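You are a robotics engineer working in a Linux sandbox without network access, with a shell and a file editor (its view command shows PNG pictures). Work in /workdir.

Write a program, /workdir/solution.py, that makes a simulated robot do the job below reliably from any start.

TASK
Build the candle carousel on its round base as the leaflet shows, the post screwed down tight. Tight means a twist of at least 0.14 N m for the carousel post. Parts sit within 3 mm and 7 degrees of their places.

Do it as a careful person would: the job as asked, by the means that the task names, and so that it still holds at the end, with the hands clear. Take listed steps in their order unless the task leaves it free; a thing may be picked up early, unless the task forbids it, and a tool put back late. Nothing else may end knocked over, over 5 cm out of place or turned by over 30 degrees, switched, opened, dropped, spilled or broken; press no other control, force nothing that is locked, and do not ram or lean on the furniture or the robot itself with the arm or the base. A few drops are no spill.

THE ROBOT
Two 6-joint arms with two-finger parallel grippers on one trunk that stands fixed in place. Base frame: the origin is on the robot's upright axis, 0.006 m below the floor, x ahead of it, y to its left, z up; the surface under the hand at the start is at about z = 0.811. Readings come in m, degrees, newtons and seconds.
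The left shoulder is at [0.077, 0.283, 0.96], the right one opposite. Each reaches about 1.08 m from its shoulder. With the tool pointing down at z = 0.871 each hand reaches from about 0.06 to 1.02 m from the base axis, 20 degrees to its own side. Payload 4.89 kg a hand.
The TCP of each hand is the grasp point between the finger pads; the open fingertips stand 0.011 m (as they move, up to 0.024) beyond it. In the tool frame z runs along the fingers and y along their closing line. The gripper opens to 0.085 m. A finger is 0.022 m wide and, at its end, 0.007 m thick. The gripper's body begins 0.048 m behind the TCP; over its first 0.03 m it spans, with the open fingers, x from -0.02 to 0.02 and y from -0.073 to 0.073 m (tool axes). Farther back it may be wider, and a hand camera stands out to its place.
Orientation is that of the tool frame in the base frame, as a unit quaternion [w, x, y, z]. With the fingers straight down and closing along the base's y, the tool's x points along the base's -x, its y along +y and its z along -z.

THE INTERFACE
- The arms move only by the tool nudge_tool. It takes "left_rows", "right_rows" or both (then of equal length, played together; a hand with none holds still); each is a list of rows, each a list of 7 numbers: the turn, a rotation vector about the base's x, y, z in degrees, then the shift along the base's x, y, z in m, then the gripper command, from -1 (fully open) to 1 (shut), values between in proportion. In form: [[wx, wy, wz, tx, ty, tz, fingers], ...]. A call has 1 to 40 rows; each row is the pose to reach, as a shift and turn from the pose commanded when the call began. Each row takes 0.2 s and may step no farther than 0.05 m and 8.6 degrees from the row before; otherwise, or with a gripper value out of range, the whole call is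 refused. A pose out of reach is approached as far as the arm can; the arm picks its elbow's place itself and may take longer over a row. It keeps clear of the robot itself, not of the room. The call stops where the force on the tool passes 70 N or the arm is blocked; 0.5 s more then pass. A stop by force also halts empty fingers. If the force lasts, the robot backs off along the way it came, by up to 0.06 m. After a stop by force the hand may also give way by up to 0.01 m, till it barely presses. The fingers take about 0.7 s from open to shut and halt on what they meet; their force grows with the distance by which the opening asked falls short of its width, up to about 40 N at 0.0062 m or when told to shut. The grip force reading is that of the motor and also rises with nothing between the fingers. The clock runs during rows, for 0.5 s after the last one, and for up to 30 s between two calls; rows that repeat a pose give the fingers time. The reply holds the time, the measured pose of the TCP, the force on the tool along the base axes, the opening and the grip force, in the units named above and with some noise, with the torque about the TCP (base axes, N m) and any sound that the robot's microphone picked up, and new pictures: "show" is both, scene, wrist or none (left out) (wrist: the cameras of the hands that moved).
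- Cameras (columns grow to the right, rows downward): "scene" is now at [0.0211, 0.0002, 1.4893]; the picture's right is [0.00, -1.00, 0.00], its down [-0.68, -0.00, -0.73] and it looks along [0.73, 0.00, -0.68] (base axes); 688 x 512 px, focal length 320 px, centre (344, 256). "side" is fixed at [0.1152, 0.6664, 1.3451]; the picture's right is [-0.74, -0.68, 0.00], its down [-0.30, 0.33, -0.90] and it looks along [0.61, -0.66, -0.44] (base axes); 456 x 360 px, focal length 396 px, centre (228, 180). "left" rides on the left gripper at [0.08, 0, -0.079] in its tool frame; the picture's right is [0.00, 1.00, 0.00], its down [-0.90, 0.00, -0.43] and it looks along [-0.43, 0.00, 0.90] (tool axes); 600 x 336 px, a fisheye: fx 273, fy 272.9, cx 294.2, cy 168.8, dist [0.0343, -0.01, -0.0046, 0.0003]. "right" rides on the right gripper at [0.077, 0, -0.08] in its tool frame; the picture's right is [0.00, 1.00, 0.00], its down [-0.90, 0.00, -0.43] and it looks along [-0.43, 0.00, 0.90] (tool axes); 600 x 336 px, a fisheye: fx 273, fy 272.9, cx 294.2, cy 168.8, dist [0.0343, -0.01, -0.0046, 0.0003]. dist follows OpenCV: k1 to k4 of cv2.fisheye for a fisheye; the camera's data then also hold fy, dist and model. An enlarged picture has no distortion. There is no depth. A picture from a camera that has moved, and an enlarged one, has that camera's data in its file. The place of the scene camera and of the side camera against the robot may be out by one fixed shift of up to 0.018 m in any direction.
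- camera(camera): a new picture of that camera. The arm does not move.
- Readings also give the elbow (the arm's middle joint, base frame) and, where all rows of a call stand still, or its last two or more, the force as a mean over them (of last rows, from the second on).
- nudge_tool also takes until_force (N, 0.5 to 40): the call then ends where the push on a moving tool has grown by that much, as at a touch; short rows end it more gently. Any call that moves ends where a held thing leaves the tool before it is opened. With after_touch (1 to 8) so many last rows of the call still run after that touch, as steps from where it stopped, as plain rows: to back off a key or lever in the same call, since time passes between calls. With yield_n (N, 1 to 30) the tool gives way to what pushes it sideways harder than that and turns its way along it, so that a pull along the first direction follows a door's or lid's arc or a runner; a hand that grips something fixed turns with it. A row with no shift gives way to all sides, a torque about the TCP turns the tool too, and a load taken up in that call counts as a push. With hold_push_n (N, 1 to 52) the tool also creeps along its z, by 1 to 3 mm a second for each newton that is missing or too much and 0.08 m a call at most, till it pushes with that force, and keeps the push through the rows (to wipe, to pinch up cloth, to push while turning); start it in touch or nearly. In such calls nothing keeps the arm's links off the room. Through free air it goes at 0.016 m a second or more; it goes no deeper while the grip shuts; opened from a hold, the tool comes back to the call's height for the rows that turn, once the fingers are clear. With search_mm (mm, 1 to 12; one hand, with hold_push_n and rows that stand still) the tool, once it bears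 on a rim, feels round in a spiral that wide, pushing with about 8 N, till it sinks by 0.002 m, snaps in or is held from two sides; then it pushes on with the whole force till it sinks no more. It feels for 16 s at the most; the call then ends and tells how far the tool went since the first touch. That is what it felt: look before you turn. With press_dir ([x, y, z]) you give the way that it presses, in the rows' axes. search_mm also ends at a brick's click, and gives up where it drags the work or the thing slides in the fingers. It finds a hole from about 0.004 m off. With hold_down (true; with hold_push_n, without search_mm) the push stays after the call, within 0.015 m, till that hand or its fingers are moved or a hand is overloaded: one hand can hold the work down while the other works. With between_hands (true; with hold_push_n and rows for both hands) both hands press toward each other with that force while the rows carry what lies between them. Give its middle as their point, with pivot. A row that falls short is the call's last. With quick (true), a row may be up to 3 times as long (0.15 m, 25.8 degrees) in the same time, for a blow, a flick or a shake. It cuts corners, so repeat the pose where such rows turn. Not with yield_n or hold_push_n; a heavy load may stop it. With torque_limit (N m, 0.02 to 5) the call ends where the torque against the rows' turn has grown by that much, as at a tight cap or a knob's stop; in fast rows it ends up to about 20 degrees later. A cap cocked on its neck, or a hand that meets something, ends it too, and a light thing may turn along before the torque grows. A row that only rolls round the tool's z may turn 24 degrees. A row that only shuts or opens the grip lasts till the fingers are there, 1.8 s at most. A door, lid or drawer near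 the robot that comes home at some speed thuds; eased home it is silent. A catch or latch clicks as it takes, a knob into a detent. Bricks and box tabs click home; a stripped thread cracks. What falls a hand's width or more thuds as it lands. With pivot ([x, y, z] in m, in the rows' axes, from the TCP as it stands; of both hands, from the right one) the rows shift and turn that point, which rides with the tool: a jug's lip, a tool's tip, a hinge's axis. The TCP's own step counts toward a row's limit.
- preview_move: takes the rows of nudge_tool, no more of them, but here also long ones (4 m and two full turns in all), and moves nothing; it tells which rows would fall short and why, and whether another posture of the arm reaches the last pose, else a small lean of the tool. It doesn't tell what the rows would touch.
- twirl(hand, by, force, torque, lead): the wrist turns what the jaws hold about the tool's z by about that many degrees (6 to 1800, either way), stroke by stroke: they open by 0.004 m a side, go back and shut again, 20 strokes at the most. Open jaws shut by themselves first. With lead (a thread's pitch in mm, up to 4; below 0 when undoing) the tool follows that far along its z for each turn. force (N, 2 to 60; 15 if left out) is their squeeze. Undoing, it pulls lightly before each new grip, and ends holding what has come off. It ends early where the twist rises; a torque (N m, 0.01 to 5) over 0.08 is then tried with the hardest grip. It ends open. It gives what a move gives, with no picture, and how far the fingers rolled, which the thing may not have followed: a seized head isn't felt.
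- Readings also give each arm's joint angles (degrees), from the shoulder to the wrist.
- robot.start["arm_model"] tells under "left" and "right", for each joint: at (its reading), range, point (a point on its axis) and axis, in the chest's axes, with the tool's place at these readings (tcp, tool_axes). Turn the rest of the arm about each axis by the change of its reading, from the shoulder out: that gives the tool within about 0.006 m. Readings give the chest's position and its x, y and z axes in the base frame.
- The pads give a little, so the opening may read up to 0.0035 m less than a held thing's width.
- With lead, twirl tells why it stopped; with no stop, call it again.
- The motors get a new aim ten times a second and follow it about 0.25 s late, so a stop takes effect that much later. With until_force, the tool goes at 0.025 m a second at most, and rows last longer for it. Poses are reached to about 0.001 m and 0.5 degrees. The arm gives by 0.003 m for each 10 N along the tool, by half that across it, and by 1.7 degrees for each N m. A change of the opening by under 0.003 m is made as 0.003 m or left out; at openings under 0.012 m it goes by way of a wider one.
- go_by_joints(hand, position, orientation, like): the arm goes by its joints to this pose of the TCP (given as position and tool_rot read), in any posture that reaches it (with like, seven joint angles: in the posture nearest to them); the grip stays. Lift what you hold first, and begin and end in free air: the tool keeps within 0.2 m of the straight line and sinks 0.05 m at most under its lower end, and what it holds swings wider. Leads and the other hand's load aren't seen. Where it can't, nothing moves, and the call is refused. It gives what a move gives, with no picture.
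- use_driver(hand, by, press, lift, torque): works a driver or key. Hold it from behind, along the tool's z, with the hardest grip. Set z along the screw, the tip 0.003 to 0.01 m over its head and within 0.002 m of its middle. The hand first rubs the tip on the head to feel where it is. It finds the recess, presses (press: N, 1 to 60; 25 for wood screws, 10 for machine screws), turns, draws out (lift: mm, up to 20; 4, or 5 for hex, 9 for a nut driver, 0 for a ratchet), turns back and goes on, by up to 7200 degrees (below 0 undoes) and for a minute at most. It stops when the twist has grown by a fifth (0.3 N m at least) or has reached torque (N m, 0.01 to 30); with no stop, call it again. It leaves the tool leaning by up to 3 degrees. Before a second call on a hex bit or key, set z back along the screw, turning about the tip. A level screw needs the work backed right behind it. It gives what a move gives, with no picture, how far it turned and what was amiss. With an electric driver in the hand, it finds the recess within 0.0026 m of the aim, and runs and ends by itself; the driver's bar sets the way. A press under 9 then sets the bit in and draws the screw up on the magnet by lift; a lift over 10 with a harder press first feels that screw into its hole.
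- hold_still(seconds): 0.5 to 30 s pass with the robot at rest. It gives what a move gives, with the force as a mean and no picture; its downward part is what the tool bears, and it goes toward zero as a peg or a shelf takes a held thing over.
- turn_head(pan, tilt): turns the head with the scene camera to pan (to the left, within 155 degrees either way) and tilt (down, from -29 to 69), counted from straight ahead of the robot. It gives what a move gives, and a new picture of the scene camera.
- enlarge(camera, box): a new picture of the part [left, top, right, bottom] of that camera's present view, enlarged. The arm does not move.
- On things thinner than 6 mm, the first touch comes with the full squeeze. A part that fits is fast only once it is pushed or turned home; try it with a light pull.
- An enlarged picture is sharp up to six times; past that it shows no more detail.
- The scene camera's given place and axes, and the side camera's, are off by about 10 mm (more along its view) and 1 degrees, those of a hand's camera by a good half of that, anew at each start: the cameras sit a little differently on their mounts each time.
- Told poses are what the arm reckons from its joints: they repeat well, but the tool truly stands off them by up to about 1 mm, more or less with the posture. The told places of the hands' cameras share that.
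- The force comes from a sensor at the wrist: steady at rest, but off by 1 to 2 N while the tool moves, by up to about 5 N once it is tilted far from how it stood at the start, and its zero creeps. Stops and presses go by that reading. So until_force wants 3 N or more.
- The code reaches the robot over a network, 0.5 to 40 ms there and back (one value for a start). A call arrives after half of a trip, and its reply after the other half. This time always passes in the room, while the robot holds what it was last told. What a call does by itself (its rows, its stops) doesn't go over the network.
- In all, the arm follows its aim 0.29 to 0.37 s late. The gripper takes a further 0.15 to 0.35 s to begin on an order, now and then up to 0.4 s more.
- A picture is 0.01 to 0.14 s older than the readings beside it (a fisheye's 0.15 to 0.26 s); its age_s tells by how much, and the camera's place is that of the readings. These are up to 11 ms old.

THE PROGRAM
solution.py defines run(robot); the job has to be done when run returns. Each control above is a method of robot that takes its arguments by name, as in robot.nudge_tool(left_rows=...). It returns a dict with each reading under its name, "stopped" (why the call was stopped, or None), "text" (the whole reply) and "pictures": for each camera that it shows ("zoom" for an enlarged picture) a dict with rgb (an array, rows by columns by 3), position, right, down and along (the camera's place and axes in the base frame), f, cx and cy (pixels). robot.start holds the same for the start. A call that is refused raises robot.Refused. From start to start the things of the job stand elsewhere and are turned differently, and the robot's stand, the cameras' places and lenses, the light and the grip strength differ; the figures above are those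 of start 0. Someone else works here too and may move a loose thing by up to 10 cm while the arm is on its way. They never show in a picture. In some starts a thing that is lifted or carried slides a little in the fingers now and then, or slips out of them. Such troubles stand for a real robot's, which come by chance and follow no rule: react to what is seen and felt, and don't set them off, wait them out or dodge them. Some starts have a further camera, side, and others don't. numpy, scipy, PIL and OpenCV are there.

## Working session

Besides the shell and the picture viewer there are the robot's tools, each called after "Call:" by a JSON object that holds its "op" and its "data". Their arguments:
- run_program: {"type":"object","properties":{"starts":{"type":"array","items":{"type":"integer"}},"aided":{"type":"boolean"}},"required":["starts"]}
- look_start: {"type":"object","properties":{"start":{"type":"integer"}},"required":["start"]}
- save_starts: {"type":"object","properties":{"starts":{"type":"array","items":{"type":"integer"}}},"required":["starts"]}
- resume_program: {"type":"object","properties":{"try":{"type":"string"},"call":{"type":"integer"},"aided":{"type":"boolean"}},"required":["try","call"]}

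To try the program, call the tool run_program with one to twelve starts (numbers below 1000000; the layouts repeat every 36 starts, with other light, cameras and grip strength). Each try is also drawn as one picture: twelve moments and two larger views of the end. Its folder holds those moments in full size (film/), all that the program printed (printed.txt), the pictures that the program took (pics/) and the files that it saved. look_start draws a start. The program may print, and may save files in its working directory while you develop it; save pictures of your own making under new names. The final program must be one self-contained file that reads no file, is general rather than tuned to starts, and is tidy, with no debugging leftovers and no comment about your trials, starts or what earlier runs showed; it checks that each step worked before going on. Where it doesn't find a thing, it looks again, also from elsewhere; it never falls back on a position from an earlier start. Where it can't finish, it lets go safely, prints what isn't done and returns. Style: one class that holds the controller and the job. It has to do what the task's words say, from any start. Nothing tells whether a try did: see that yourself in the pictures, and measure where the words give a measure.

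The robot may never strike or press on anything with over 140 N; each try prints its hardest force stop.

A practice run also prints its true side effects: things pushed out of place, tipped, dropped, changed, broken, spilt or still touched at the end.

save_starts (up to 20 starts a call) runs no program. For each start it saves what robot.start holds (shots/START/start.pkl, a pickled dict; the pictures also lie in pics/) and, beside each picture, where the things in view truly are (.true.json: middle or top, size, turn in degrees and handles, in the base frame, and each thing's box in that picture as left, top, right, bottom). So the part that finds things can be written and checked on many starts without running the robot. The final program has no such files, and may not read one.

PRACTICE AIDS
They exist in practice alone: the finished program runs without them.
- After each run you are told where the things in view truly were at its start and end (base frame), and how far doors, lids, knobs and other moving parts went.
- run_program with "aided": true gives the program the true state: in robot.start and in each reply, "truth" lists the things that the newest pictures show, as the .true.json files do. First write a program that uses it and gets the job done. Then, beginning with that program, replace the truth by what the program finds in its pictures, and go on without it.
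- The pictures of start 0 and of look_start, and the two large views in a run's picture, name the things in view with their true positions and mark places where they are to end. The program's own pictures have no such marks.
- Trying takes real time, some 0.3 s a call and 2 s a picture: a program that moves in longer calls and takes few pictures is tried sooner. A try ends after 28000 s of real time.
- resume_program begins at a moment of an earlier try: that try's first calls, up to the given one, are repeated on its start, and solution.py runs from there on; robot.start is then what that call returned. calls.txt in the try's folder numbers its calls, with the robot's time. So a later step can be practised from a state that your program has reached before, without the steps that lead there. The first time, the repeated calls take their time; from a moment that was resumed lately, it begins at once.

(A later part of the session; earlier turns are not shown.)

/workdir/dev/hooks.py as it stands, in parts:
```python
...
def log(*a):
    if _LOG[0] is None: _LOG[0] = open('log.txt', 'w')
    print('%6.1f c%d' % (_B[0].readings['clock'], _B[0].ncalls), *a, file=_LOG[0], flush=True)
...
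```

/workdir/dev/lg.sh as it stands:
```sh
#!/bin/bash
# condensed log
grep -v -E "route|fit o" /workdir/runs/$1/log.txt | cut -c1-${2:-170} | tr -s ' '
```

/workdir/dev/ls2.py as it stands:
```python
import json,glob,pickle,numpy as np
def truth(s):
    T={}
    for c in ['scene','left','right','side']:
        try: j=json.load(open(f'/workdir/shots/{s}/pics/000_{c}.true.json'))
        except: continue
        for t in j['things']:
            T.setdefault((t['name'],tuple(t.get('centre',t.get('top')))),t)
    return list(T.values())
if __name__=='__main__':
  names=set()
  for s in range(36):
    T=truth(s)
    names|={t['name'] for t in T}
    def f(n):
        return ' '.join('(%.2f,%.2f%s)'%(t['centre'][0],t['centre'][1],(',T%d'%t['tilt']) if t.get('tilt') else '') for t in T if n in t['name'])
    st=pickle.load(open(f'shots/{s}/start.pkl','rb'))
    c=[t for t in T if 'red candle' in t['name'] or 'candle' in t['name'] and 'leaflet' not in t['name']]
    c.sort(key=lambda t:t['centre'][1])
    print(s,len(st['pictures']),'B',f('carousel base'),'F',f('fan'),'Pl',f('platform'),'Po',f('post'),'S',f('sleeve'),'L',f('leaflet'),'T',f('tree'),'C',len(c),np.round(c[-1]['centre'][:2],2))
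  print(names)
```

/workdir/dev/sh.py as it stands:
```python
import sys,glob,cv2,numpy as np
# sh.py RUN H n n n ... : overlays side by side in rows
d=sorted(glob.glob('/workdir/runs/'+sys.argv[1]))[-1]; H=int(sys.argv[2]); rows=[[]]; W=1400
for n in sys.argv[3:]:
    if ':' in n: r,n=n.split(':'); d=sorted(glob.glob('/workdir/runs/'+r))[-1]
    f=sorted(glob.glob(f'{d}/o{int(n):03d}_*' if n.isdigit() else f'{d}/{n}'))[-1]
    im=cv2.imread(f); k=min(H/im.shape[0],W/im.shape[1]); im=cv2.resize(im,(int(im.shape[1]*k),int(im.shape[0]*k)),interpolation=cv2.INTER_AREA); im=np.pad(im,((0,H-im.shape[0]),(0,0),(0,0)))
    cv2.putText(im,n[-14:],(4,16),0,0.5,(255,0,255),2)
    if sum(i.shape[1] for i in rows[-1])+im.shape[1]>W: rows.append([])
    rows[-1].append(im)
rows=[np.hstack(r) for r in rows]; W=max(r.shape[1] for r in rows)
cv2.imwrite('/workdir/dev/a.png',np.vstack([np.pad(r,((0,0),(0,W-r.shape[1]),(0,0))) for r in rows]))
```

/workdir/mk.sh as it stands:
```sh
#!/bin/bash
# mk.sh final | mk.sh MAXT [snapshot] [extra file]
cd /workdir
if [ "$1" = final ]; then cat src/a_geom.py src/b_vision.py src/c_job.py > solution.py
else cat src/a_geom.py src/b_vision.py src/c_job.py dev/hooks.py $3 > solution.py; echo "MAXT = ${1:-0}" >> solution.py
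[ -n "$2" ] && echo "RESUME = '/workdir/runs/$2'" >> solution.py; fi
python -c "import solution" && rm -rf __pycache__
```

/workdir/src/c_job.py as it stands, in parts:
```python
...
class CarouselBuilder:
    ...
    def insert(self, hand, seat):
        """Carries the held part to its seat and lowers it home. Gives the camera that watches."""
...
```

```bash
cd /workdir && dev/lg.sh 016_start1 200 | tail -60; tail -12 runs/016_start1/calls.txt | cut -c1-200; head -3 runs/016_start1/calls.txt | cut -c1-200; cat runs/016_start1/printed.txt
```

```text
 429.1 c224 LOWER tree bears at -0.2 [-0.5 0.4 -0.2] t[ 0.2 -0.2] y30 [-0.9, -1.5, 1.2] True
 433.1 c228 COMPARE tree FREE off [ 0.1 -0.6 -0.2] t[0.2 0.4] y30 inhand change [ 0.2 -1. 0.1] t[0.2 0.5] y-0
 433.1 c228 STEP 6 add ('tree',)
 433.1 c228 PLAN tree left cost 1.53 take [657. 372. 842.] lean 30@-175 cam@-176 cpu 1.0
 451.3 c235 clasp left w 26.5 of 26.8 28.9 [-0.1, -0.4, 0.1]
 465.1 c241 COMPARE tree held off [ 0.8 0.4 30.4] t[ 0.7 -0.3] y-165 inhand change [ 0.1 -0.5 0.5] t[-0.7 0.4] y0
 470.4 c247 COMPARE tree held off [-0.2 -0.2 12.2] t[ 0.4 -0.1] y-165 inhand change [ 0.3 -0.2 -0.2] t[-0.2 -0.1] y-0
 479.8 c252 LOWER tree bears at -0.6 [-0.2 -0.7 -0.6] t[0. 0.1] y-165 [0.7, 0.3, 2.4] True
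 483.7 c256 COMPARE tree FREE off [-0. -0.4 -0.2] t[-0.1 -0.2] y-165 inhand change [-0.4 0.2 0.6] t[0.3 0.2] y-0
 483.7 c256 STEP 7 add ('tree',)
 483.7 c256 PLAN tree left cost 4.57 take [837. 147. 843.] lean 18@67 cam@66 cpu 0.5
 499.3 c263 clasp left w 26.9 of 26.8 28.9 [0.8, 0.1, 0.8]
 509.6 c268 COMPARE tree held off [ 0.2 0.7 30.9] t[-0.2 -0.1] y60 inhand change [ 0. -0.3 -0.1] t[-0.2 -0. ] y-0
 514.9 c274 COMPARE tree held off [ 1. 0.2 12.4] t[-0.3 -0. ] y60 inhand change [0.4 0.1 0.3] t[0. 0.1] y-0
 524.3 c279 LOWER tree bears at -0.2 [-0.1 -0.2 -0.2] t[-0.1 0.1] y60 [0.4, 0.2, 0.8] True
 528.2 c283 COMPARE tree FREE off [-2. -1.4 -0.1] t[-0. -0.1] y63 inhand change [-0. 0.2 -0.1] t[-0.2 0. ] y0
 528.2 c283 STEP 8 add ('sleeve',)
 528.2 c283 PLAN sleeve left cost 1.13 take [837. 212. 919.] lean 40@167 cam@167 cpu 0.2
 541.2 c290 clasp left w 16.4 of 16.9 28.7 [0.3, 1.0, -0.6]
 546.8 c294 COMPARE sleeve held off [ -1.1 -0.2 151.9] t[-0.1 -0.6] y-60 inhand change [ 0.4 -0.9 -0.2] t[ 0.2 -0.1] y0
 552.4 c300 COMPARE sleeve held off [ -0.1 -0.1 136.1] t[0.2 0.2] y-60 inhand change [ 0.2 -0.1 -0.1] t[-0.1 -0.1] y-0
 567.8 c304 LOWER sleeve bears at -0.7 [-0.2 -0.5 -0.7] t[-0. 0.2] y-60 [0.9, 0.1, 1.0] True
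 571.9 c308 COMPARE sleeve FREE off [-0. -0. -0.4] t[-0.1 0.1] y-60 inhand change [-0.5 -0. -0.2] t[ 0. -0.1] y-0
 571.9 c308 STEP 9 add ('candle',)
 571.9 c308 PLAN candle left cost 1.20 take [843. 258. 891.] lean 15@-149 cam@-149 cpu 1.5
 586.9 c315 clasp left w 16.0 of 15.8 29.4 [-0.4, -0.7, 0.6]
 599.8 c321 COMPARE candle held off [ 1.7 1.4 37. ] t[-1.8 -0.7] y-0 inhand change [1.1 1.2 0.1] t[-1.3 -0.5] y-0
 606.2 c328 COMPARE candle held off [-0.9 -0.1 19.2] t[-0.3 -0. ] y-0 inhand change [ 0.1 -0.5 -0.3] t[0.1 0.1] y-0
 617.8 c335 LOWER candle bears at -1.4 [ 0. 0.2 -1.4] t[-0.1 -0.4] y-0 [0.0, -1.5, 1.1] True
 621.7 c339 COMPARE candle FREE off [-0.2 0.4 -0.4] t[0.3 0.1] y-0 inhand change [-0.3 0.4 1.1] t[0.3 0.5] y-0
 621.7 c339 STEP 10 add ('candle',)
 621.7 c339 PLAN candle left cost 1.27 take [843. 309. 890.] lean 15@-144 cam@-145 cpu 1.2
 636.4 c345 clasp left w 16.0 of 15.8 27.9 [0.5, -0.9, 1.6]
 653.9 c352 COMPARE candle held off [-0. 0.2 37.4] t[ 0.4 -0.8] y120 inhand change [0.3 0.1 0.9] t[-0.8 -0.2] y0
 659.3 c358 COMPARE candle held off [-0.1 -0. 19.8] t[-0. 0.1] y120 inhand change [-0.2 -0.1 0.1] t[0.2 0.1] y-0
 666.4 c363 LOWER candle bears at 16.0 [ 0.2 -0.5 16. ] t[-0. 0.1] y120 [0.3, 0.1, 1.5] True
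 667.9 c366 COMPARE candle held off [-0.1 -0.5 24.6] t[0. 0.1] y120 inhand change [-0.1 -0.2 -0.3] t[-0. -0.] y-0
 675.2 c371 LOWER candle bears at 15.5 [ 0.6 -0.2 15.5] t[0. 0.1] y120 [0.9, -0.5, 0.5] True
 676.7 c374 COMPARE candle held off [-0.5 0.1 25.1] t[ 0.3 -0.4] y120 inhand change [-0. 0.3 0.1] t[-0.1 -0.2] y-0
 688.0 c381 LOWER candle bears at -0.6 [-0.2 -0. -0.6] t[ 0.1 -0. ] y120 [0.8, 0.6, 1.1] True
 691.9 c385 COMPARE candle FREE off [ 0.4 -0. -0.2] t[-0.4 0.1] y120 inhand change [-0.4 -0.4 0.2] t[0.4 0.3] y-0
 691.9 c385 STEP 11 add ('candle',)
 691.9 c385 PLAN candle left cost 0.67 take [838. 358. 892.] lean 15@-164 cam@-165 cpu 0.4
 707.4 c392 clasp left w 15.6 of 15.8 28.4 [0.8, -0.7, 0.4]
 721.7 c398 COMPARE candle held off [ 0.9 -0.2 37.6] t[-0.4 1.6] y-90 inhand change [ 0. -0.1 0.9] t[-1.3 -0.3] y-0
 727.1 c404 COMPARE candle held off [-0.1 -0.3 19.9] t[ 0.4 -0.6] y-90 inhand change [ 0.1 0.1 -0.1] t[0.4 0.1] y-0
 738.0 c411 LOWER candle bears at -0.2 [-0. -0.1 -0.2] t[-0.1 0.2] y-90 [0.8, -0.3, 0.6] True
 741.9 c415 COMPARE candle FREE off [-0.2 0.3 -0.2] t[-0.2 0.2] y-90 inhand change [-0.5 -0.2 0.2] t[-0. -0.] y-0
 741.9 c415 STEP 12 add ('candle',)
 741.9 c415 PLAN candle left cost 0.65 take [839. 410. 890.] lean 15@-168 cam@-169 cpu 0.2
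 755.1 c421 clasp left w 15.6 of 15.8 28.9 [0.7, -0.9, 0.6]
 767.1 c427 COMPARE candle held off [ 0.1 0. 37.2] t[1.2 0.8] y-135 inhand change [-0.1 0. 0.8] t[-1.2 0.1] y-0
 772.6 c433 COMPARE candle held off [ 0.2 -0.2 20.1] t[-0.1 -0.5] y-135 inhand change [-0.1 -0.1 -0.3] t[ 0.2 -0. ] y-0
 780.4 c437 LOWER candle bears at -0.7 [ 0.2 0.2 -0.7] t[ 0.3 -0.2] y-135 [0.7, 0.1, 1.4] True
 784.4 c441 COMPARE candle FREE off [ 0.5 0.4 -0.6] t[-0.1 -0.1] y-135 inhand change [-0.4 0. 0.4] t[ 0.2 -0.3] y0
 784.4 c441 STEP 13 add ('fan wheel',)
 784.4 c441 PLAN fan wheel right cost 0.35 take [ 660. -187. 859.] lean 0@3 cam@-177 cpu 0.2
 797.8 c448 clasp right w 0.0 of 17.8 21.8 [-0.2, 0.5, 0.9]
 797.8 c448 TROUBLE <run_path>.Trouble: the right hand did not get its grip
 797.8 c449 END real 550 cpu 35 ['base', 'post', 'platform', 'tree', 'tree', 'tree', 'sleeve', 'candle', 'candle', 'candle', 'candle']
438 781.9 s nudge_tool
439 784.4 s nudge_tool
440 784.4 s enlarge
441 784.4 s enlarge
442 787.0 s nudge_tool
443 789.8 s nudge_tool
444 789.8 s enlarge
445 790.8 s nudge_tool
446 794.4 s nudge_tool
447 796.1 s nudge_tool
448 797.8 s nudge_tool
449 797.8 s camera
1 1.3 s nudge_tool
2 2.5 s nudge_tool
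3 4.7 s nudge_tool
Trouble: the right hand did not get its grip.
ABORT
11 built; troubles 1
```

View /workdir/runs/016_start1/film.png

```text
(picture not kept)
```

```bash
cd /workdir && ./mk.sh 2 016_start1/snap441.pkl
```

```text
(no output)
```

Call:
{"op": "resume_program", "data": {"try": "016_start1", "call": 441, "aided": true}}

```text
start 1: the program ran to its end; ended at 870 s after 48 calls; force stops 0; side effects: none; picture: runs/017_start1/film.png
truly, at the start (base frame, m): carousel base middle [0.62, 0.036, 0.834], turned -107.0 degrees; carousel platform middle [0.628, -0.358, 0.824], turned 106.0 degrees; toy fir tree middle [0.835, 0.143, 0.843], turned -24.0 degrees; toy fir tree middle [0.661, 0.371, 0.845], turned -45.0 degrees; toy fir tree middle [0.652, 0.187, 0.845], turned -84.0 degrees; carousel sleeve middle [0.848, 0.211, 0.868], turned -88.0 degrees; carousel fan wheel middle [0.659, -0.188, 0.833], turned -103.0 degrees; short red candle middle [0.842, 0.411, 0.857], turned -88.0 degrees; short red candle middle [0.844, 0.361, 0.857], turned -88.0 degrees; short red candle middle [0.845, 0.311, 0.857], turned -88.0 degrees; short red candle middle [0.846, 0.261, 0.857], turned -88.0 degrees; carousel post middle [0.76, 0.38, 0.906], turned -91.0 degrees; tonearm needle middle [0.572, 0.606, 0.918], slid to 0.0001 (shut 0.0, open 0.012); tonearm middle [0.715, 0.618, 0.925], turned to 0.0 degrees (shut 0.0, open 39.0); slow waltzes record middle [0.615, 0.41, 0.814], turned 0.0 degrees; record player volume knob middle [0.5, 0.617, 0.849], turned to 0.0 degrees (shut 0.0, open 200.0)
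truly, at the end (base frame, m): carousel base middle [0.619, 0.037, 0.834], turned -115.0 degrees; carousel platform middle [0.619, 0.037, 0.878], turned 115.0 degrees; toy fir tree middle [0.593, 0.054, 0.903], turned 60.0 degrees; toy fir tree middle [0.647, 0.05, 0.903], turned 175.0 degrees; toy fir tree middle [0.616, 0.006, 0.903], turned -28.0 degrees; carousel sleeve middle [0.619, 0.037, 0.938], turned -81.0 degrees; carousel fan wheel middle [0.619, 0.037, 1.026], turned -70.0 degrees; short red candle middle [0.596, 0.1, 0.875], turned -159.0 degrees; short red candle middle [0.556, 0.014, 0.875], turned -114.0 degrees; short red candle middle [0.682, 0.06, 0.875], turned 97.0 degrees; short red candle middle [0.642, -0.026, 0.875], turned -23.0 degrees; carousel post middle [0.619, 0.037, 0.93], turned -130.0 degrees; tonearm needle middle [0.572, 0.606, 0.918], slid to 0.0001 (shut 0.0, open 0.012); record player volume knob middle [0.5, 0.617, 0.849], turned to 0.0 degrees (shut 0.0, open 200.0); record player speed switch middle [0.496, 0.697, 0.845], turned to -0.0 degrees (shut 0.0, open 50.0); slow waltzes record middle [0.615, 0.41, 0.814], turned 0.0 degrees
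truly, parts that move: tonearm needle slides from 0 (shut) to 12 (open) mm: 0.1 at the start, 0.1 to 0.1 on the way, 0.1 at the end; tonearm turns from 0 (shut) to 39 (open) degrees: 0 at the start, 0 to 0 on the way, 0 at the end; record player volume knob turns from 0 (shut) to 200 (open) degrees: 0 at the start, 0 to 0 on the way, 0 at the end; sideboard top right drawer slides from 0 (shut) to 290 (open) mm: 0 at the start, 0 to 0 on the way, 0 at the end; sideboard top left drawer slides from 0 (shut) to 290 (open) mm: 0 at the start, 0 to 0 on the way, 0 at the end; record player speed switch turns from 0 (shut) to 50 (open) degrees: -0 at the start, -0 to -0 on the way, -0 at the end
Trouble: the right hand did not get its grip.
12 built; troubles 1
```

```bash
cd /workdir && cat runs/017_start1/log.txt | cut -c1-200 | tr -s ' '; python dev/sh.py '017*' 330 $(ls runs/017_start1/o*jpg | tail -4 | sed 's/.*\/o0*\([0-9]*\)_.*/\1/' | tr '\n' ' '); python - <<E
import sys; sys.path.insert(0,'dev')
from ls2 import truth
for t in truth(1):
    if 'carousel' in t['name'] : print(t)
E
```

```text
 784.4 c441 STEP 13 add ('fan wheel',)
 784.4 c441 PLAN fan wheel right cost 0.35 take [ 660. -187. 859.] lean 0@3 cam@-177 cpu 0.2
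 786.8 c442 route right [ 660. -187. 939.] lean 0@3 cam@-177 legs 1 room 38 cpu 0.1
 789.5 c444 fit o001 fan wheel [ 658.8 -187.4 812.2] t[0.2 0. ] y31 share 0.82 col 0.89
 797.5 c448 clasp right w 0.0 of 17.8 21.8 [-0.3, 0.2, 1.1]
 797.5 c448 TROUBLE <run_path>.Trouble: the right hand did not get its grip
 801.7 c451 STOCK ['fan wheel']
 801.7 c451 route left [ 400. 450. 1200.] lean 0@-90 cam@180 legs 1 room 38 cpu 0.1
 805.0 c452 route right [ 400. -450. 1200.] lean 0@-90 cam@180 legs 1 room 38 cpu 0.1
 808.5 c456 fit o002 base [618.9 37. 812.8] t[ 0.1 -0. ] y65 share 0.79 col 0.72
 808.5 c457 fit o003 fan wheel [ 672.3 -284.4 811.4] t[0.2 0. ] y32 share 0.84 col 0.86 det 0.67
 808.5 c457 STOCK done cpu 1.7 {} [('leaflet', '[ 774. -128.1 812.8] t[0. 0.] y6', 0.27), ('record player', '[512.5 545.1 812.8] t[0. 0.] y6', 0.67), ('phone', '[ 814. -574. 812.8] t[0. 0.] y-12'
 808.5 c457 PLAN fan wheel right cost 0.34 take [ 672. -284. 859.] lean 0@10 cam@175 cpu 0.1
 811.9 c458 route right [ 673. -284. 939.] lean 0@10 cam@175 legs 1 room 38 cpu 0.1
 815.2 c460 fit o004 fan wheel [ 670.9 -284.9 812. ] t[ 0.2 -0. ] y31 share 0.84 col 0.91
 823.1 c464 clasp right w 17.5 of 17.8 28.5 [-0.2, -0.2, 0.6]
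 824.9 c465 route right [ 620. 37. 1090.] lean 0@58 cam@-151 legs 3 room 20 cpu 0.3
 831.5 c467 route left [ 544. 165. 1117.] lean 20@120 cam@120 legs 1 room 38 cpu 0.0
 834.6 c470 fit o005 base [618.6 36.9 813. ] t[ 0. -0.1] y65 share 0.76 col 0.64
 834.6 c470 fit o006 fan wheel [ 618.9 37.2 1042.2] t[ 0. -0.1] y65 share 0.76 col 0.81
 834.6 c470 fit o007 fan wheel [ 618.8 37.2 1042.3] t[ 0. -0.1] y65 share 0.75 col 0.81 | base [618.4 39. 812.9] t[ 0. -0.1] y65 share 0.72 col 0.77
 834.6 c470 COMPARE fan wheel held off [-1.3 -0.8 38.3] t[-0. 0.] y-0 inhand change [0.1 0.7 0.3] t[-0.2 -0. ] y0
 842.7 c476 fit o008 base [618.4 37.1 814. ] t[ 0.1 -0.2] y65 share 0.78 col 0.77
 842.7 c476 fit o009 fan wheel [ 617.9 37.5 1025. ] t[ 0.1 -0. ] y65 share 0.78 col 0.77
 842.7 c476 fit o010 fan wheel [ 617.9 37.5 1025.1] t[ 0.1 -0. ] y65 share 0.78 col 0.77 | base [618.5 38.2 812.3] t[ 0. -0.1] y65 share 0.74 col 0.75
 842.7 c476 COMPARE fan wheel held off [-0.6 0.6 21.7] t[ 0.1 -0. ] y-0 inhand change [-0.3 -0.2 -0.1] t[ 0.1 -0.1] y0
 856.1 c483 LOWER fan wheel bears at 1.6 [ 0.3 -0.1 1.6] t[-0.1 0.4] y-0 [-0.2, 0.0, 1.1] True
 860.2 c487 fit o011 base [618.5 37.2 813.5] t[ 0. -0.1] y65 share 0.81 col 0.81
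 860.2 c487 fit o012 fan wheel [ 618.7 38.1 1005.3] t[0.1 0. ] y65 share 0.76 col 0.83
 860.2 c487 fit o013 fan wheel [ 618.7 38. 1005.4] t[0.1 0. ] y65 share 0.77 col 0.84 | base [618.4 38.7 812.9] t[ 0. -0.1] y65 share 0.75 col 0.81
 860.2 c487 COMPARE fan wheel FREE off [-0.2 -0.2 1.5] t[0.1 0. ] y-0 inhand change [-0.1 0.3 0.4] t[ 0.2 -0.4] y-0
 860.2 c487 route left [ 400. 450. 1200.] lean 0@-90 cam@180 legs 1 room 38 cpu 0.0
 866.3 c488 route right [ 400. -450. 1200.] lean 0@-90 cam@180 legs 1 room 38 cpu 0.1
 870.2 c489 END real 83 cpu 13 ['base', 'post', 'platform', 'tree', 'tree', 'tree', 'sleeve', 'candle', 'candle', 'candle', 'candle', 'fan wheel']
{'name': 'carousel base', 'centre': [0.62, 0.036, 0.834], 'size': [0.17, 0.17, 0.041], 'yaw': -107.0, 'tilt': 0, 'foot_top_z': [0.813, 0.854], 'box': [313, 264, 367, 309]}
{'name': 'carousel platform', 'centre': [0.628, -0.358, 0.824], 'size': [0.092, 0.092, 0.022], 'yaw': 106.0, 'tilt': 0, 'foot_top_z': [0.813, 0.835], 'box': [447, 277, 478, 300]}
{'name': 'carousel sleeve', 'centre': [0.848, 0.211, 0.868], 'size': [0.017, 0.016, 0.098], 'yaw': -88.0, 'tilt': 0, 'foot_top_z': [0.819, 0.917], 'box': [291, 219, 298, 240]}
{'name': 'carousel fan wheel', 'centre': [0.659, -0.188, 0.833], 'size': [0.15, 0.15, 0.04], 'yaw': -103.0, 'tilt': 0, 'foot_top_z': [0.813, 0.853], 'box': [385, 262, 432, 296]}
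{'name': 'carousel post', 'centre': [0.76, 0.38, 0.906], 'size': [0.028, 0.028, 0.185], 'yaw': -91.0, 'tilt': 0, 'foot_top_z': [0.813, 0.998], 'box': [232, 214, 250, 260]}
```

View /workdir/dev/a.png

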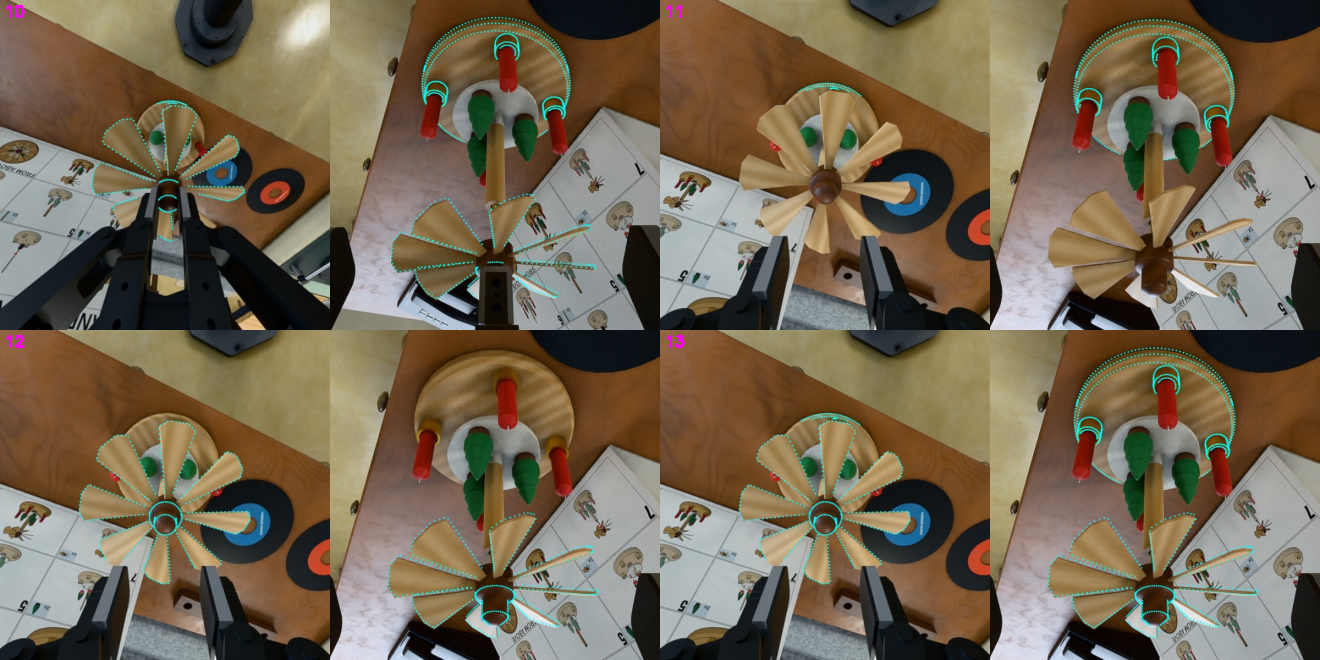

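```bash
cd /workdir && grep -h TWIST runs/01*/log.txt | cut -c1-220; dev/lg.sh 016_start1 150 | head -24; dev/lg.sh 014_start1 150 | head -24
```

```text
 260.8 c115   TWIST -0.167 [593.  36. 865.] lean 35@-128 cam@-129
 266.3 c120   TWIST -0.123 [593.  36. 865.] lean 35@-128 cam@-129
 279.1 c127   TWIST -0.287 [594.  35. 864.] lean 36@-115 cam@-116
 284.6 c132   TWIST -0.187 [594.  35. 864.] lean 36@-114 cam@-115
 294.6 c139   TWIST -0.267 [595.  34. 864.] lean 38@-107 cam@-108
 300.1 c144   TWIST -0.132 [595.  34. 864.] lean 38@-107 cam@-108
 309.6 c151   TWIST -0.312 [595.  35. 864.] lean 38@-104 cam@-105
 315.3 c156   TWIST -0.198 [595.  35. 864.] lean 38@-104 cam@-105
 323.3 c163   TWIST -0.199 [595.  35. 864.] lean 39@-101 cam@-101
 328.8 c168   TWIST -0.158 [595.  35. 864.] lean 40@-101 cam@-101
 336.3 c175   TWIST -0.197 [595.  34. 864.] lean 40@-100 cam@-101
 341.8 c180   TWIST -0.106 [595.  34. 864.] lean 40@-100 cam@-101
 349.5 c187   TWIST -0.244 [595.  34. 864.] lean 40@-100 cam@-100
 355.0 c192   TWIST -0.202 [596.  34. 864.] lean 40@-100 cam@-100
 362.6 c199   TWIST -0.238 [595.  35. 864.] lean 40@-101 cam@-101
 368.1 c204   TWIST -0.191 [595.  35. 864.] lean 40@-101 cam@-101
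 375.9 c211   TWIST -0.190 [595.  34. 864.] lean 40@-101 cam@-101
 381.4 c216   TWIST -0.136 [595.  34. 864.] lean 40@-101 cam@-101
 389.1 c223   TWIST -0.192 [595.  34. 864.] lean 39@-101 cam@-101
 394.6 c228   TWIST -0.159 [595.  34. 864.] lean 39@-101 cam@-101
 402.5 c235   TWIST -0.247 [595.  34. 864.] lean 39@-101 cam@-101
 408.0 c240   TWIST -0.147 [595.  34. 864.] lean 39@-101 cam@-101
 415.9 c247   TWIST -0.269 [595.  35. 864.] lean 39@-102 cam@-103
 421.6 c252   TWIST -0.204 [595.  35. 864.] lean 39@-102 cam@-102
 429.3 c259   TWIST -0.346 [595.  34. 864.] lean 40@-100 cam@-101
 434.8 c264   TWIST -0.172 [595.  34. 864.] lean 40@-100 cam@-100
 442.2 c271   TWIST -0.311 [595.  34. 864.] lean 40@-100 cam@-100
 447.7 c276   TWIST -0.183 [596.  34. 864.] lean 40@-100 cam@-100
 455.5 c283   TWIST -0.283 [595.  33. 864.] lean 39@-100 cam@-101
 461.0 c288   TWIST -0.161 [595.  33. 864.] lean 39@-100 cam@-101
 468.8 c295   TWIST -0.303 [595.  34. 864.] lean 40@-101 cam@-101
 474.3 c300   TWIST -0.158 [595.  34. 864.] lean 40@-100 cam@-101
 482.0 c307   TWIST -0.229 [595.  35. 863.] lean 39@-102 cam@-102
 487.9 c312   TWIST -0.112 [595.  35. 863.] lean 39@-101 cam@-102
 495.7 c319   TWIST -0.215 [595.  34. 864.] lean 40@-101 cam@-100
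 501.2 c324   TWIST -0.100 [595.  34. 864.] lean 40@-101 cam@-101
 508.6 c331   TWIST -0.321 [595.  33. 864.] lean 40@-100 cam@-100
 514.1 c336   TWIST -0.180 [595.  33. 864.] lean 40@-99 cam@-100
 521.9 c343   TWIST -0.286 [595.  34. 863.] lean 40@-101 cam@-101
 527.4 c348   TWIST -0.181 [595.  34. 863.] lean 40@-100 cam@-100
 534.9 c355   TWIST -0.309 [595.  34. 864.] lean 40@-101 cam@-101
 540.4 c360   TWIST -0.163 [595.  34. 864.] lean 40@-100 cam@-100
 548.3 c367   TWIST -0.287 [595.  34. 864.] lean 39@-102 cam@-102
 553.9 c372   TWIST -0.154 [595.  34. 864.] lean 39@-101 cam@-102
 253.0 c114   TWIST 0.312 [613.  30. 866.] lean 40@-140 cam@-140
 258.6 c119   TWIST 0.191 [613.  30. 866.] lean 40@-140 cam@-140
 275.7 c126   TWIST 0.013 [616.  28. 866.] lean 35@-109 cam@-110
 281.4 c131   TWIST 0.093 [616.  28. 866.] lean 35@-108 cam@-109
 298.3 c138   TWIST -0.090 [616.  28. 867.] lean 36@-114 cam@-115
 303.8 c143   TWIST 0.065 [616.  28. 867.] lean 36@-114 cam@-114
 313.2 c150   TWIST 0.005 [619.  27. 866.] lean 39@-88 cam@-88
 318.7 c155   TWIST 0.091 [619.  27. 866.] lean 39@-88 cam@-88
 326.6 c162   TWIST -0.020 [619.  27. 866.] lean 40@-87 cam@-87
 332.3 c167   TWIST 0.101 [619.  27. 866.] lean 40@-87 cam@-87
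 340.2 c174   TWIST 0.116 [619.  27. 866.] lean 39@-88 cam@-88
 345.7 c179   TWIST 0.139 [619.  27. 866.] lean 39@-88 cam@-88
 362.0 c186   TWIST -0.038 [615.  28. 867.] lean 36@-119 cam@-119
 367.5 c191   TWIST 0.108 [615.  28. 867.] lean 36@-119 cam@-118
 376.6 c198   TWIST 0.001 [619.  27. 867.] lean 39@-89 cam@-89
 382.1 c203   TWIST 0.094 [619.  27. 867.] lean 39@-89 cam@-89
 389.8 c210   TWIST 0.110 [620.  26. 867.] lean 39@-87 cam@-87
 395.2 c215   TWIST 0.115 [620.  26. 867.] lean 39@-87 cam@-87
 406.4 c222   TWIST 0.012 [618.  28. 866.] lean 37@-99 cam@-99
 411.9 c227   TWIST 0.091 [618.  28. 866.] lean 37@-99 cam@-99
 421.8 c234   TWIST -0.058 [619.  27. 867.] lean 38@-92 cam@-93
 427.3 c239   TWIST 0.079 [619.  27. 867.] lean 38@-91 cam@-92
 445.6 c246   TWIST 0.008 [615.  28. 867.] lean 36@-120 cam@-120
 451.0 c251   TWIST 0.113 [615.  28. 867.] lean 36@-120 cam@-120
 460.3 c258   TWIST -0.061 [620.  26. 867.] lean 39@-88 cam@-89
 465.8 c263   TWIST 0.094 [620.  26. 867.] lean 39@-88 cam@-88
 476.8 c270   TWIST 0.090 [618.  27. 867.] lean 37@-97 cam@-98
 482.3 c275   TWIST 0.109 [618.  27. 867.] lean 37@-97 cam@-98
 495.7 c282   TWIST -0.028 [617.  27. 867.] lean 36@-105 cam@-106
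 501.4 c287   TWIST 0.067 [617.  27. 867.] lean 36@-105 cam@-106
 509.8 c294   TWIST -0.012 [620.  27. 866.] lean 40@-86 cam@-87
 515.3 c299   TWIST 0.100 [620.  27. 867.] lean 40@-86 cam@-87
 527.6 c306   TWIST -0.038 [617.  27. 866.] lean 36@-103 cam@-104
 532.9 c311   TWIST 0.085 [617.  27. 866.] lean 36@-102 cam@-103
 541.0 c318   TWIST -0.055 [620.  27. 867.] lean 39@-87 cam@-87
 546.5 c323   TWIST 0.067 [620.  27. 867.] lean 39@-87 cam@-87
 555.4 c330   TWIST 0.090 [619.  26. 866.] lean 39@-89 cam@-90
 560.9 c335   TWIST 0.092 [619.  26. 866.] lean 39@-89 cam@-90
 568.8 c342   TWIST -0.067 [620.  26. 867.] lean 39@-87 cam@-87
 574.3 c347   TWIST 0.089 [620.  26. 867.] lean 40@-86 cam@-86
 582.6 c354   TWIST -0.028 [619.  27. 866.] lean 39@-89 cam@-89
 588.1 c359   TWIST 0.065 [619.  27. 866.] lean 39@-88 cam@-88
 596.2 c366   TWIST -0.072 [619.  27. 866.] lean 39@-89 cam@-89
 601.7 c371   TWIST 0.084 [619.  27. 866.] lean 39@-89 cam@-89
 245.3 c109   TWIST 0.317 [612.  31. 865.] lean 40@-138 cam@-139
 250.8 c114   TWIST 0.214 [612.  31. 865.] lean 40@-138 cam@-139
 266.5 c121   TWIST 0.122 [614.  31. 866.] lean 40@-110 cam@-110
 272.0 c126   TWIST 0.128 [614.  31. 866.] lean 40@-110 cam@-110
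 286.6 c133   TWIST 0.106 [614.  30. 865.] lean 40@-114 cam@-114
 292.3 c138   TWIST 0.156 [614.  30. 865.] lean 40@-114 cam@-114
 301.7 c145   TWIST -0.008 [618.  30. 865.] lean 40@-87 cam@-87
 307.2 c150   TWIST 0.090 [618.  30. 866.] lean 40@-87 cam@-87
 231.5 c105   TWIST 0.052 Tz [-0.13, 0.07] Fz 1.53 @-84 (49.0, -114.0)
 235.5 c108   TWIST 0.054 Tz [-0.1, 0.12] Fz 1.13 @-92 (41.0, -114.0)
 237.8 c110   TWIST 0.049 Tz [-0.09, 0.12] Fz 1.47 @-100 (34.0, -114.0)
 240.1 c112   TWIST 0.049 Tz [-0.1, 0.17] Fz 1.32 @-108 (26.0, -114.0)
 242.3 c114   TWIST 0.048 Tz [-0.1, 0.18] Fz 1.37 @-116 (18.0, -114.0)
 244.6 c116   TWIST 0.050 Tz [-0.13, 0.18] Fz 1.33 @-124 (10.0, -114.0)
 246.9 c118   TWIST 0.051 Tz [-0.09, 0.25] Fz 1.92 @-132 (2.0, -114.0)
 249.2 c120   TWIST 0.051 Tz [-0.11, 0.38] Fz 1.87 @-139 (356.0, -115.0)
 255.0 c124   TWIST 0.048 Tz [-0.12, 0.07] Fz 0.93 @-84 (355.0, -115.0)
 259.0 c127   TWIST 0.081 Tz [-0.11, 0.2] Fz 1.12 @-91 (356.0, -116.0)
 261.3 c129   TWIST 0.093 Tz [-0.12, 0.31] Fz 1.36 @-99 (351.0, -117.0)
 263.6 c131   TWIST 0.170 Tz [-0.1, 0.31] Fz 1.38 @-107 (346.0, -119.0)
 265.8 c133   TWIST 0.236 Tz [-0.08, 0.48] Fz 1.68 @-115 (345.0, -122.0)
 267.7 c135   TWIST 0.230 Tz [-0.11, 0.45] Fz 1.71 @-118 (345.0, -122.0)
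 269.6 c137   TWIST 0.215 Tz [-0.11, 0.49] Fz 1.38 @-121 (345.0, -123.0)
 271.5 c139   TWIST 0.244 Tz [-0.07, 0.44] Fz 1.91 @-124 (344.0, -123.0)
 273.4 c141   TWIST 0.250 Tz [-0.09, 0.46] Fz 1.49 @-128 (344.0, -123.0)
 275.2 c143   TWIST 0.259 Tz [-0.08, 0.44] Fz 1.71 @-130 (344.0, -124.0)
 277.1 c145   TWIST 0.270 Tz [-0.09, 0.43] Fz 2.55 @-133 (344.0, -124.0)
 279.0 c147   TWIST 0.259 Tz [-0.1, 0.5] Fz 1.83 @-136 (345.0, -125.0)
 285.4 c151   TWIST 0.050 Tz [-0.1, 0.07] Fz 1.02 @-84 (344.0, -124.0)
 289.4 c154   TWIST 0.153 Tz [-0.09, 0.25] Fz 1.46 @-92 (344.0, -126.0)
 291.7 c156   TWIST 0.115 Tz [-0.11, 0.34] Fz 2.03 @-100 (344.0, -127.0)
 293.9 c158   TWIST 0.134 Tz [-0.1, 0.43] Fz 3.62 @-108 (344.0, -129.0)
 296.2 c160   TWIST 0.037 Tz [-0.07, 0.22] Fz 4.14 @-116 (344.0, -130.0)
 298.5 c162   TWIST 0.043 Tz [-0.1, 0.47] Fz 4.32 @-124 (345.0, -133.0)
 300.8 c164   TWIST 0.046 Tz [-0.09, 0.33] Fz 2.07 @-132 (344.0, -139.0)
 303.1 c166   TWIST 0.045 Tz [-0.1, 0.33] Fz 1.76 @-140 (345.0, -147.0)
 257.9 c125   TWIST 0.179 [ 0.01  0.01 -0.   -0.02  0.06  0.03  0.07  0.05  0.18  0.23] (356.0, -115.0) [-2.0, 3.2, 17.5]
 290.3 c148   TWIST 0.113 [ 0.16  0.24  0.21  0.12  0.27  0.23  0.19  0.01 -0.02  0.13] (345.0, -115.0) [0.9, 2.1, 18.8]
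 313.1 c165   TWIST 0.291 [0.16 0.17 0.15 0.35] (345.0, -115.0) [1.1, 2.2, 18.7]
 194.0 c88 STEP 3 tighten ()
 233.3 c107 clasp right w 27.7 of 27.8 28.6 [-5.3, -2.4, 2.9]
 257.9 c125 TWIST 0.179 [ 0.01 0.01 -0. -0.02 0.06 0.03 0.07 0.05 0.18 0.23] (356.0, -115.0) [-2.0, 3.2, 17.5]
 266.1 c130 clasp right w 27.7 of 27.8 29.0 [-2.1, -1.6, 0.8]
 290.3 c148 TWIST 0.113 [ 0.16 0.24 0.21 0.12 0.27 0.23 0.19 0.01 -0.02 0.13] (345.0, -115.0) [0.9, 2.1, 18.8]
 298.5 c153 clasp right w 28.1 of 27.8 28.8 [-0.1, -1.9, 1.0]
 313.1 c165 TWIST 0.291 [0.16 0.17 0.15 0.35] (345.0, -115.0) [1.1, 2.2, 18.7]
 318.0 c167 STEP 4 add ('platform',)
 318.0 c167 PLAN platform right cost 1.75 take [ 621. -360. 846.] lean 38@-152 cam@-152 cpu 0.3
 336.3 c175 clasp right w 17.5 of 18.0 28.5 [-0.7, -1.9, 1.9]
 347.5 c181 COMPARE platform held off [ 1.2 -0.3 172.7] t[-0. -0.5] y-39 inhand change [1.2 1.6 0.8] t[ 0.1 -0.7] y-9
 355.2 c187 COMPARE platform held off [ -0.6 0.4 158.1] t[0.3 0.1] y-39 inhand change [ 0.2 -0.1 -0.5] t[ 0.1 -0. ] y-0
 376.7 c195 LOWER platform bears at -0.6 [-0.2 0.1 -0.6] t[ 0.3 -0. ] y-39 [0.5, -1.9, 3.0] True
 380.6 c199 COMPARE platform FREE off [-0.3 0.5 -0.1] t[-0. 0.1] y-39 inhand change [-0.3 -0.4 0.3] t[-0.3 -0.2] y-0
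 380.6 c199 STEP 5 add ('tree',)
 380.6 c199 PLAN tree left cost 1.08 take [645. 187. 845.] lean 30@-178 cam@-177 cpu 1.8
 399.6 c207 clasp left w 26.9 of 26.8 29.0 [0.1, -1.0, 0.6]
 414.5 c213 COMPARE tree held off [ 0.3 0.2 28.8] t[ 0.4 -0.2] y30 inhand change [ 0.4 -0.1 -1. ] t[ 0.5 -0.2] y-0
 419.7 c219 COMPARE tree held off [-0.1 -0.2 12.8] t[0. 0.4] y30 inhand change [-0.1 0.1 0.3] t[0.1 0.1] y-0
 429.1 c224 LOWER tree bears at -0.2 [-0.5 0.4 -0.2] t[ 0.2 -0.2] y30 [-0.9, -1.5, 1.2] True
 433.1 c228 COMPARE tree FREE off [ 0.1 -0.6 -0.2] t[0.2 0.4] y30 inhand change [ 0.2 -1. 0.1] t[0.2 0.5] y-0
 433.1 c228 STEP 6 add ('tree',)
 433.1 c228 PLAN tree left cost 1.53 take [657. 372. 842.] lean 30@-175 cam@-176 cpu 1.0
 451.3 c235 clasp left w 26.5 of 26.8 28.9 [-0.1, -0.4, 0.1]
 2.5 c2 STEP 0 get_bearings ()
 2.5 c2 STOCK ()
 7.6 c18 STOCK done cpu 11.2 {} [('leaflet', '[ 742. -144.1 810. ] t[0. 0.] y6', 0.29), ('record player', '[498.8 528.7 810. ] t[0. 0.] y3', 0.68)
 36.1 c28 handeye [ 2.94 -1.87 6.72] [0.21 0.27 0.15] res 0.32 [619.7 35.6 812.1] t[ 0.1 -0. ] y73
 57.2 c38 handeye [3.64 0.17 7.82] [-0.22 -0.38 0.44] res 0.25 [619.8 35.7 812.8] t[ 0. -0.1] y73
 57.2 c38 STOCK ['post']
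 61.2 c53 STOCK done cpu 10.0 {} [('leaflet', '[ 774. -128.1 812.8] t[0. 0.] y6', 0.27), ('record player', '[512.5 545.1 812.8] t[0. 0.] y6', 0.67)
 61.2 c53 STEP 1 add ('post',)
 61.2 c53 PLAN post left cost 0.74 take [758. 380. 990.] lean 20@-173 cam@-173 cpu 0.1
 84.1 c60 clasp left w 5.9 of 6.0 27.8 [-0.3, 0.5, -0.8]
 93.8 c65 COMPARE post held off [ 0.6 1.2 30.1] t[-0.1 0.2] y-105 inhand change [-1. -0.3 2.5] t[-0.1 -0. ] y-0
 97.6 c69 COMPARE post held off [-0.2 -0.1 9.8] t[ 0.1 -0.1] y-105 inhand change [ 0.1 0.1 -0.4] t[-0.1 -0. ] y0
 106.6 c74 LOWER post bears at 0.1 [-0.1 0.5 0.1] t[-0. -0.1] y-105 [-0.2, 0.5, 0.5] True
 110.7 c78 COMPARE post FREE off [ 0.1 -0.1 -0.5] t[-0.1 -0. ] y-105 inhand change [-0.2 0.2 -0.3] t[-0.1 -0.1] y-0
 110.7 c78 STEP 2 run_down ()
 121.5 c84 clasp left w 5.9 of 6.0 27.4 [-0.4, -1.1, 1.5]
 190.1 c86 twirl 960.0 6 [ 619. 37. 1013.] lean 1@14 cam@8
 194.0 c88 STEP 3 tighten ()
 231.8 c104 clasp right w 27.7 of 27.8 28.8 [1.7, -1.3, 1.4]
 245.3 c109 TWIST 0.317 [612. 31. 865.] lean 40@-138 cam@-139
 250.8 c114 TWIST 0.214 [612. 31. 865.] lean 40@-138 cam@-139
 255.3 c116 clasp right w 28.1 of 27.8 29.1 [-0.5, -0.4, 1.5]
 262.5 c117 ! nudge_tool stopped in row 19 (right hand): the torque grew by the amount asked; the commanded pose is now the measured one []
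 266.5 c121 TWIST 0.122 [614. 31. 866.] lean 40@-110 cam@-110
```

```bash
cd /workdir && ls dev; python - <<E
import pickle
L=pickle.load(open('runs/007_start6/log.pkl','rb'))
print(type(L),len(L))
for r in (L if isinstance(L,list) else L.items()):
    if isinstance(r,tuple): print([ (x if not isinstance(x,dict) else {k:(getattr(v,'shape',None)) for k,v in x.items() if k in('rgb','pictures')}) for x in r][:4])
    else: print(list(r)[:8])
E
python - <<E
import sys; sys.path.insert(0,'/workdir/dev')
from ls2 import truth
import collections
N=collections.Counter()
for s in range(36):
    T=truth(s)
    for t in T: N[t['name']]+=1
    print(s,*[(n[:4],t['centre'][:2],t['yaw']) for n in ('leaflet','record player','phone') for t in T if t['name'].endswith(n)])
print(N)
E
```

```text
a.png
all.txt
b.png
c.png
c1.py
e1.py
e2.py
e3.py
e4.py
e5.py
e6.py
e7.py
fix0.pkl
hooks.py
lg.sh
lib0.py
lib1.py
ls.py
ls2.py
m0.png
m1.png
m1.py
m2.png
m2.py
m3.py
mont.py
off.py
sh.py
t1.py
t2.py
t3.py
t4.py
t5.py
t6.py
v.py
v1.py
v2.py
v3.py
x.py
<class 'list'> 3
['cam', 'pic', 'tag', 'box', 'truth', 'st']
['cam', 'pic', 'tag', 'box', 'truth', 'st']
['cam', 'pic', 'tag', 'box', 'truth', 'st']
0 ('leaf', [0.813, -0.122], -89.0)
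1
2 ('leaf', [0.811, -0.002], -87.0)
3 ('leaf', [0.755, -0.274], -93.0)
4
5
6
7
8
9
10 ('leaf', [0.865, -0.096], -83.0)
11 ('leaf', [0.833, -0.225], -88.0)
12
13
14 ('leaf', [0.833, -0.137], -83.0)
15 ('leaf', [0.799, -0.197], -96.0)
16
17 ('leaf', [0.786, -0.089], -88.0)
18 ('leaf', [0.769, -0.14], -93.0)
19 ('leaf', [0.79, -0.186], -93.0)
20
21
22 ('leaf', [0.837, -0.26], -96.0)
23 ('leaf', [0.736, -0.264], -102.0) ('phon', [0.561, -0.63], -102.0)
24 ('leaf', [0.81, 0.025], -78.0)
25 ('leaf', [0.942, -0.083], -82.0)
26 ('leaf', [0.78, -0.341], -96.0)
27 ('leaf', [0.848, -0.044], -78.0)
28
29
30
31 ('leaf', [0.842, -0.026], -78.0)
32 ('leaf', [0.752, -0.084], -94.0)
33 ('leaf', [0.78, -0.021], -80.0)
34 ('leaf', [0.868, -0.192], -95.0)
35
Counter({'short red candle': 144, 'toy fir tree': 108, 'carousel base': 36, 'carousel platform': 36, 'carousel sleeve': 36, 'carousel fan wheel': 36, 'carousel post': 36, 'slow waltzes record': 35, 'tonearm needle': 29, 'harbor songs record': 24, 'candle carousel leaflet': 20, 'tonearm': 20, 'record player volume knob': 8, 'candle block': 3, 'handset': 3, 'desk phone': 1})
```

```bash
cd /workdir && python - <<E
import pickle,cv2,numpy as np
rows=[]
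for s in (2,3,6,13,14,16,19,33):
    L=pickle.load(open(f'runs/007_start{s}/log.pkl','rb'))
    print([(r['cam'],r['box'],r['pic']['rgb'].shape) for r in L])
    rows.append(L[0]['pic']['rgb'][130:350])
cv2.imwrite('dev/a.png',np.vstack([np.hstack(rows[i:i+2]) for i in range(0,8,2)])[:,:,::-1])
E
ls runs/014_start1/pics | head -8; cat runs/014_start1/pics/$(ls runs/014_start1/pics | grep zoom.json | head -1)
```

```text
[('scene', None, (512, 688, 3)), ('scene', [np.float64(184.73961682538763), np.float64(130.8093081465389), np.float64(404.79297017938836), np.float64(377.84079944544635)], (512, 688, 3)), ('scene', [np.float64(400.79297017938836), np.float64(130.8093081465389), np.float64(620.8463235333891), np.float64(377.84079944544635)], (512, 688, 3))]
[('scene', None, (512, 688, 3)), ('scene', [np.float64(69.74116254178614), np.float64(122.53983549989871), np.float64(293.4433358162413), np.float64(337.69680153037075)], (512, 688, 3)), ('scene', [np.float64(289.4433358162413), np.float64(122.53983549989871), np.float64(513.1455090906965), np.float64(337.69680153037075)], (512, 688, 3))]
[('scene', None, (512, 688, 3)), ('scene', [np.float64(11.557607594850538), np.float64(164.06032693528513), np.float64(313.0540201106059), np.float64(409.1481099492688)], (512, 688, 3)), ('scene', [np.float64(309.0540201106059), np.float64(164.06032693528513), np.float64(610.5504326263613), np.float64(409.1481099492688)], (512, 688, 3))]
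[('scene', None, (512, 688, 3)), ('scene', [np.float64(110.54265613522313), np.float64(170.09015289150562), np.float64(358.866861995936), np.float64(393.35554993019383)], (512, 688, 3)), ('scene', [np.float64(354.866861995936), np.float64(170.09015289150562), np.float64(603.1910678566489), np.float64(393.35554993019383)], (512, 688, 3))]
[('scene', None, (512, 688, 3)), ('scene', [np.float64(106.36500663142934), np.float64(133.45463699060954), np.float64(324.6276982188599), np.float64(316.94467902724915)], (512, 688, 3)), ('scene', [np.float64(320.6276982188599), np.float64(133.45463699060954), np.float64(538.8903898062905), np.float64(316.94467902724915)], (512, 688, 3))]
[('scene', None, (512, 688, 3)), ('scene', [np.float64(82.86883314503689), np.float64(143.6952474706397), np.float64(346.66347810141804), np.float64(373.15684899970415)], (512, 688, 3)), ('scene', [np.float64(342.66347810141804), np.float64(143.6952474706397), np.float64(606.4581230577992), np.float64(373.15684899970415)], (512, 688, 3))]
[('scene', None, (512, 688, 3)), ('scene', [np.float64(79.28555946575148), np.float64(125.58771668545685), np.float64(344.32154463440116), np.float64(357.03062959203635)], (512, 688, 3)), ('scene', [np.float64(340.32154463440116), np.float64(125.58771668545685), np.float64(605.3575298030509), np.float64(357.03062959203635)], (512, 688, 3))]
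[('scene', None, (512, 688, 3)), ('scene', [np.float64(132.23368146698755), np.float64(115.82770151746189), np.float64(358.6240779376142), np.float64(330.91306497785115)], (512, 688, 3)), ('scene', [np.float64(354.6240779376142), np.float64(115.82770151746189), np.float64(581.0144744082409), np.float64(330.91306497785115)], (512, 688, 3))]
000_left.json
000_left.png
000_right.json
000_right.png
000_scene.json
000_scene.png
000_side.json
000_side.png
{"position": [0.0212, 0.001, 1.4897], "right": [0.0088, -1.0, 0.0], "down": [-0.6799, -0.006, -0.7333], "along": [0.7333, 0.0065, -0.6799], "f": 779.0, "cx": -5.6, "cy": 202.4, "age_s": 0.033}
```

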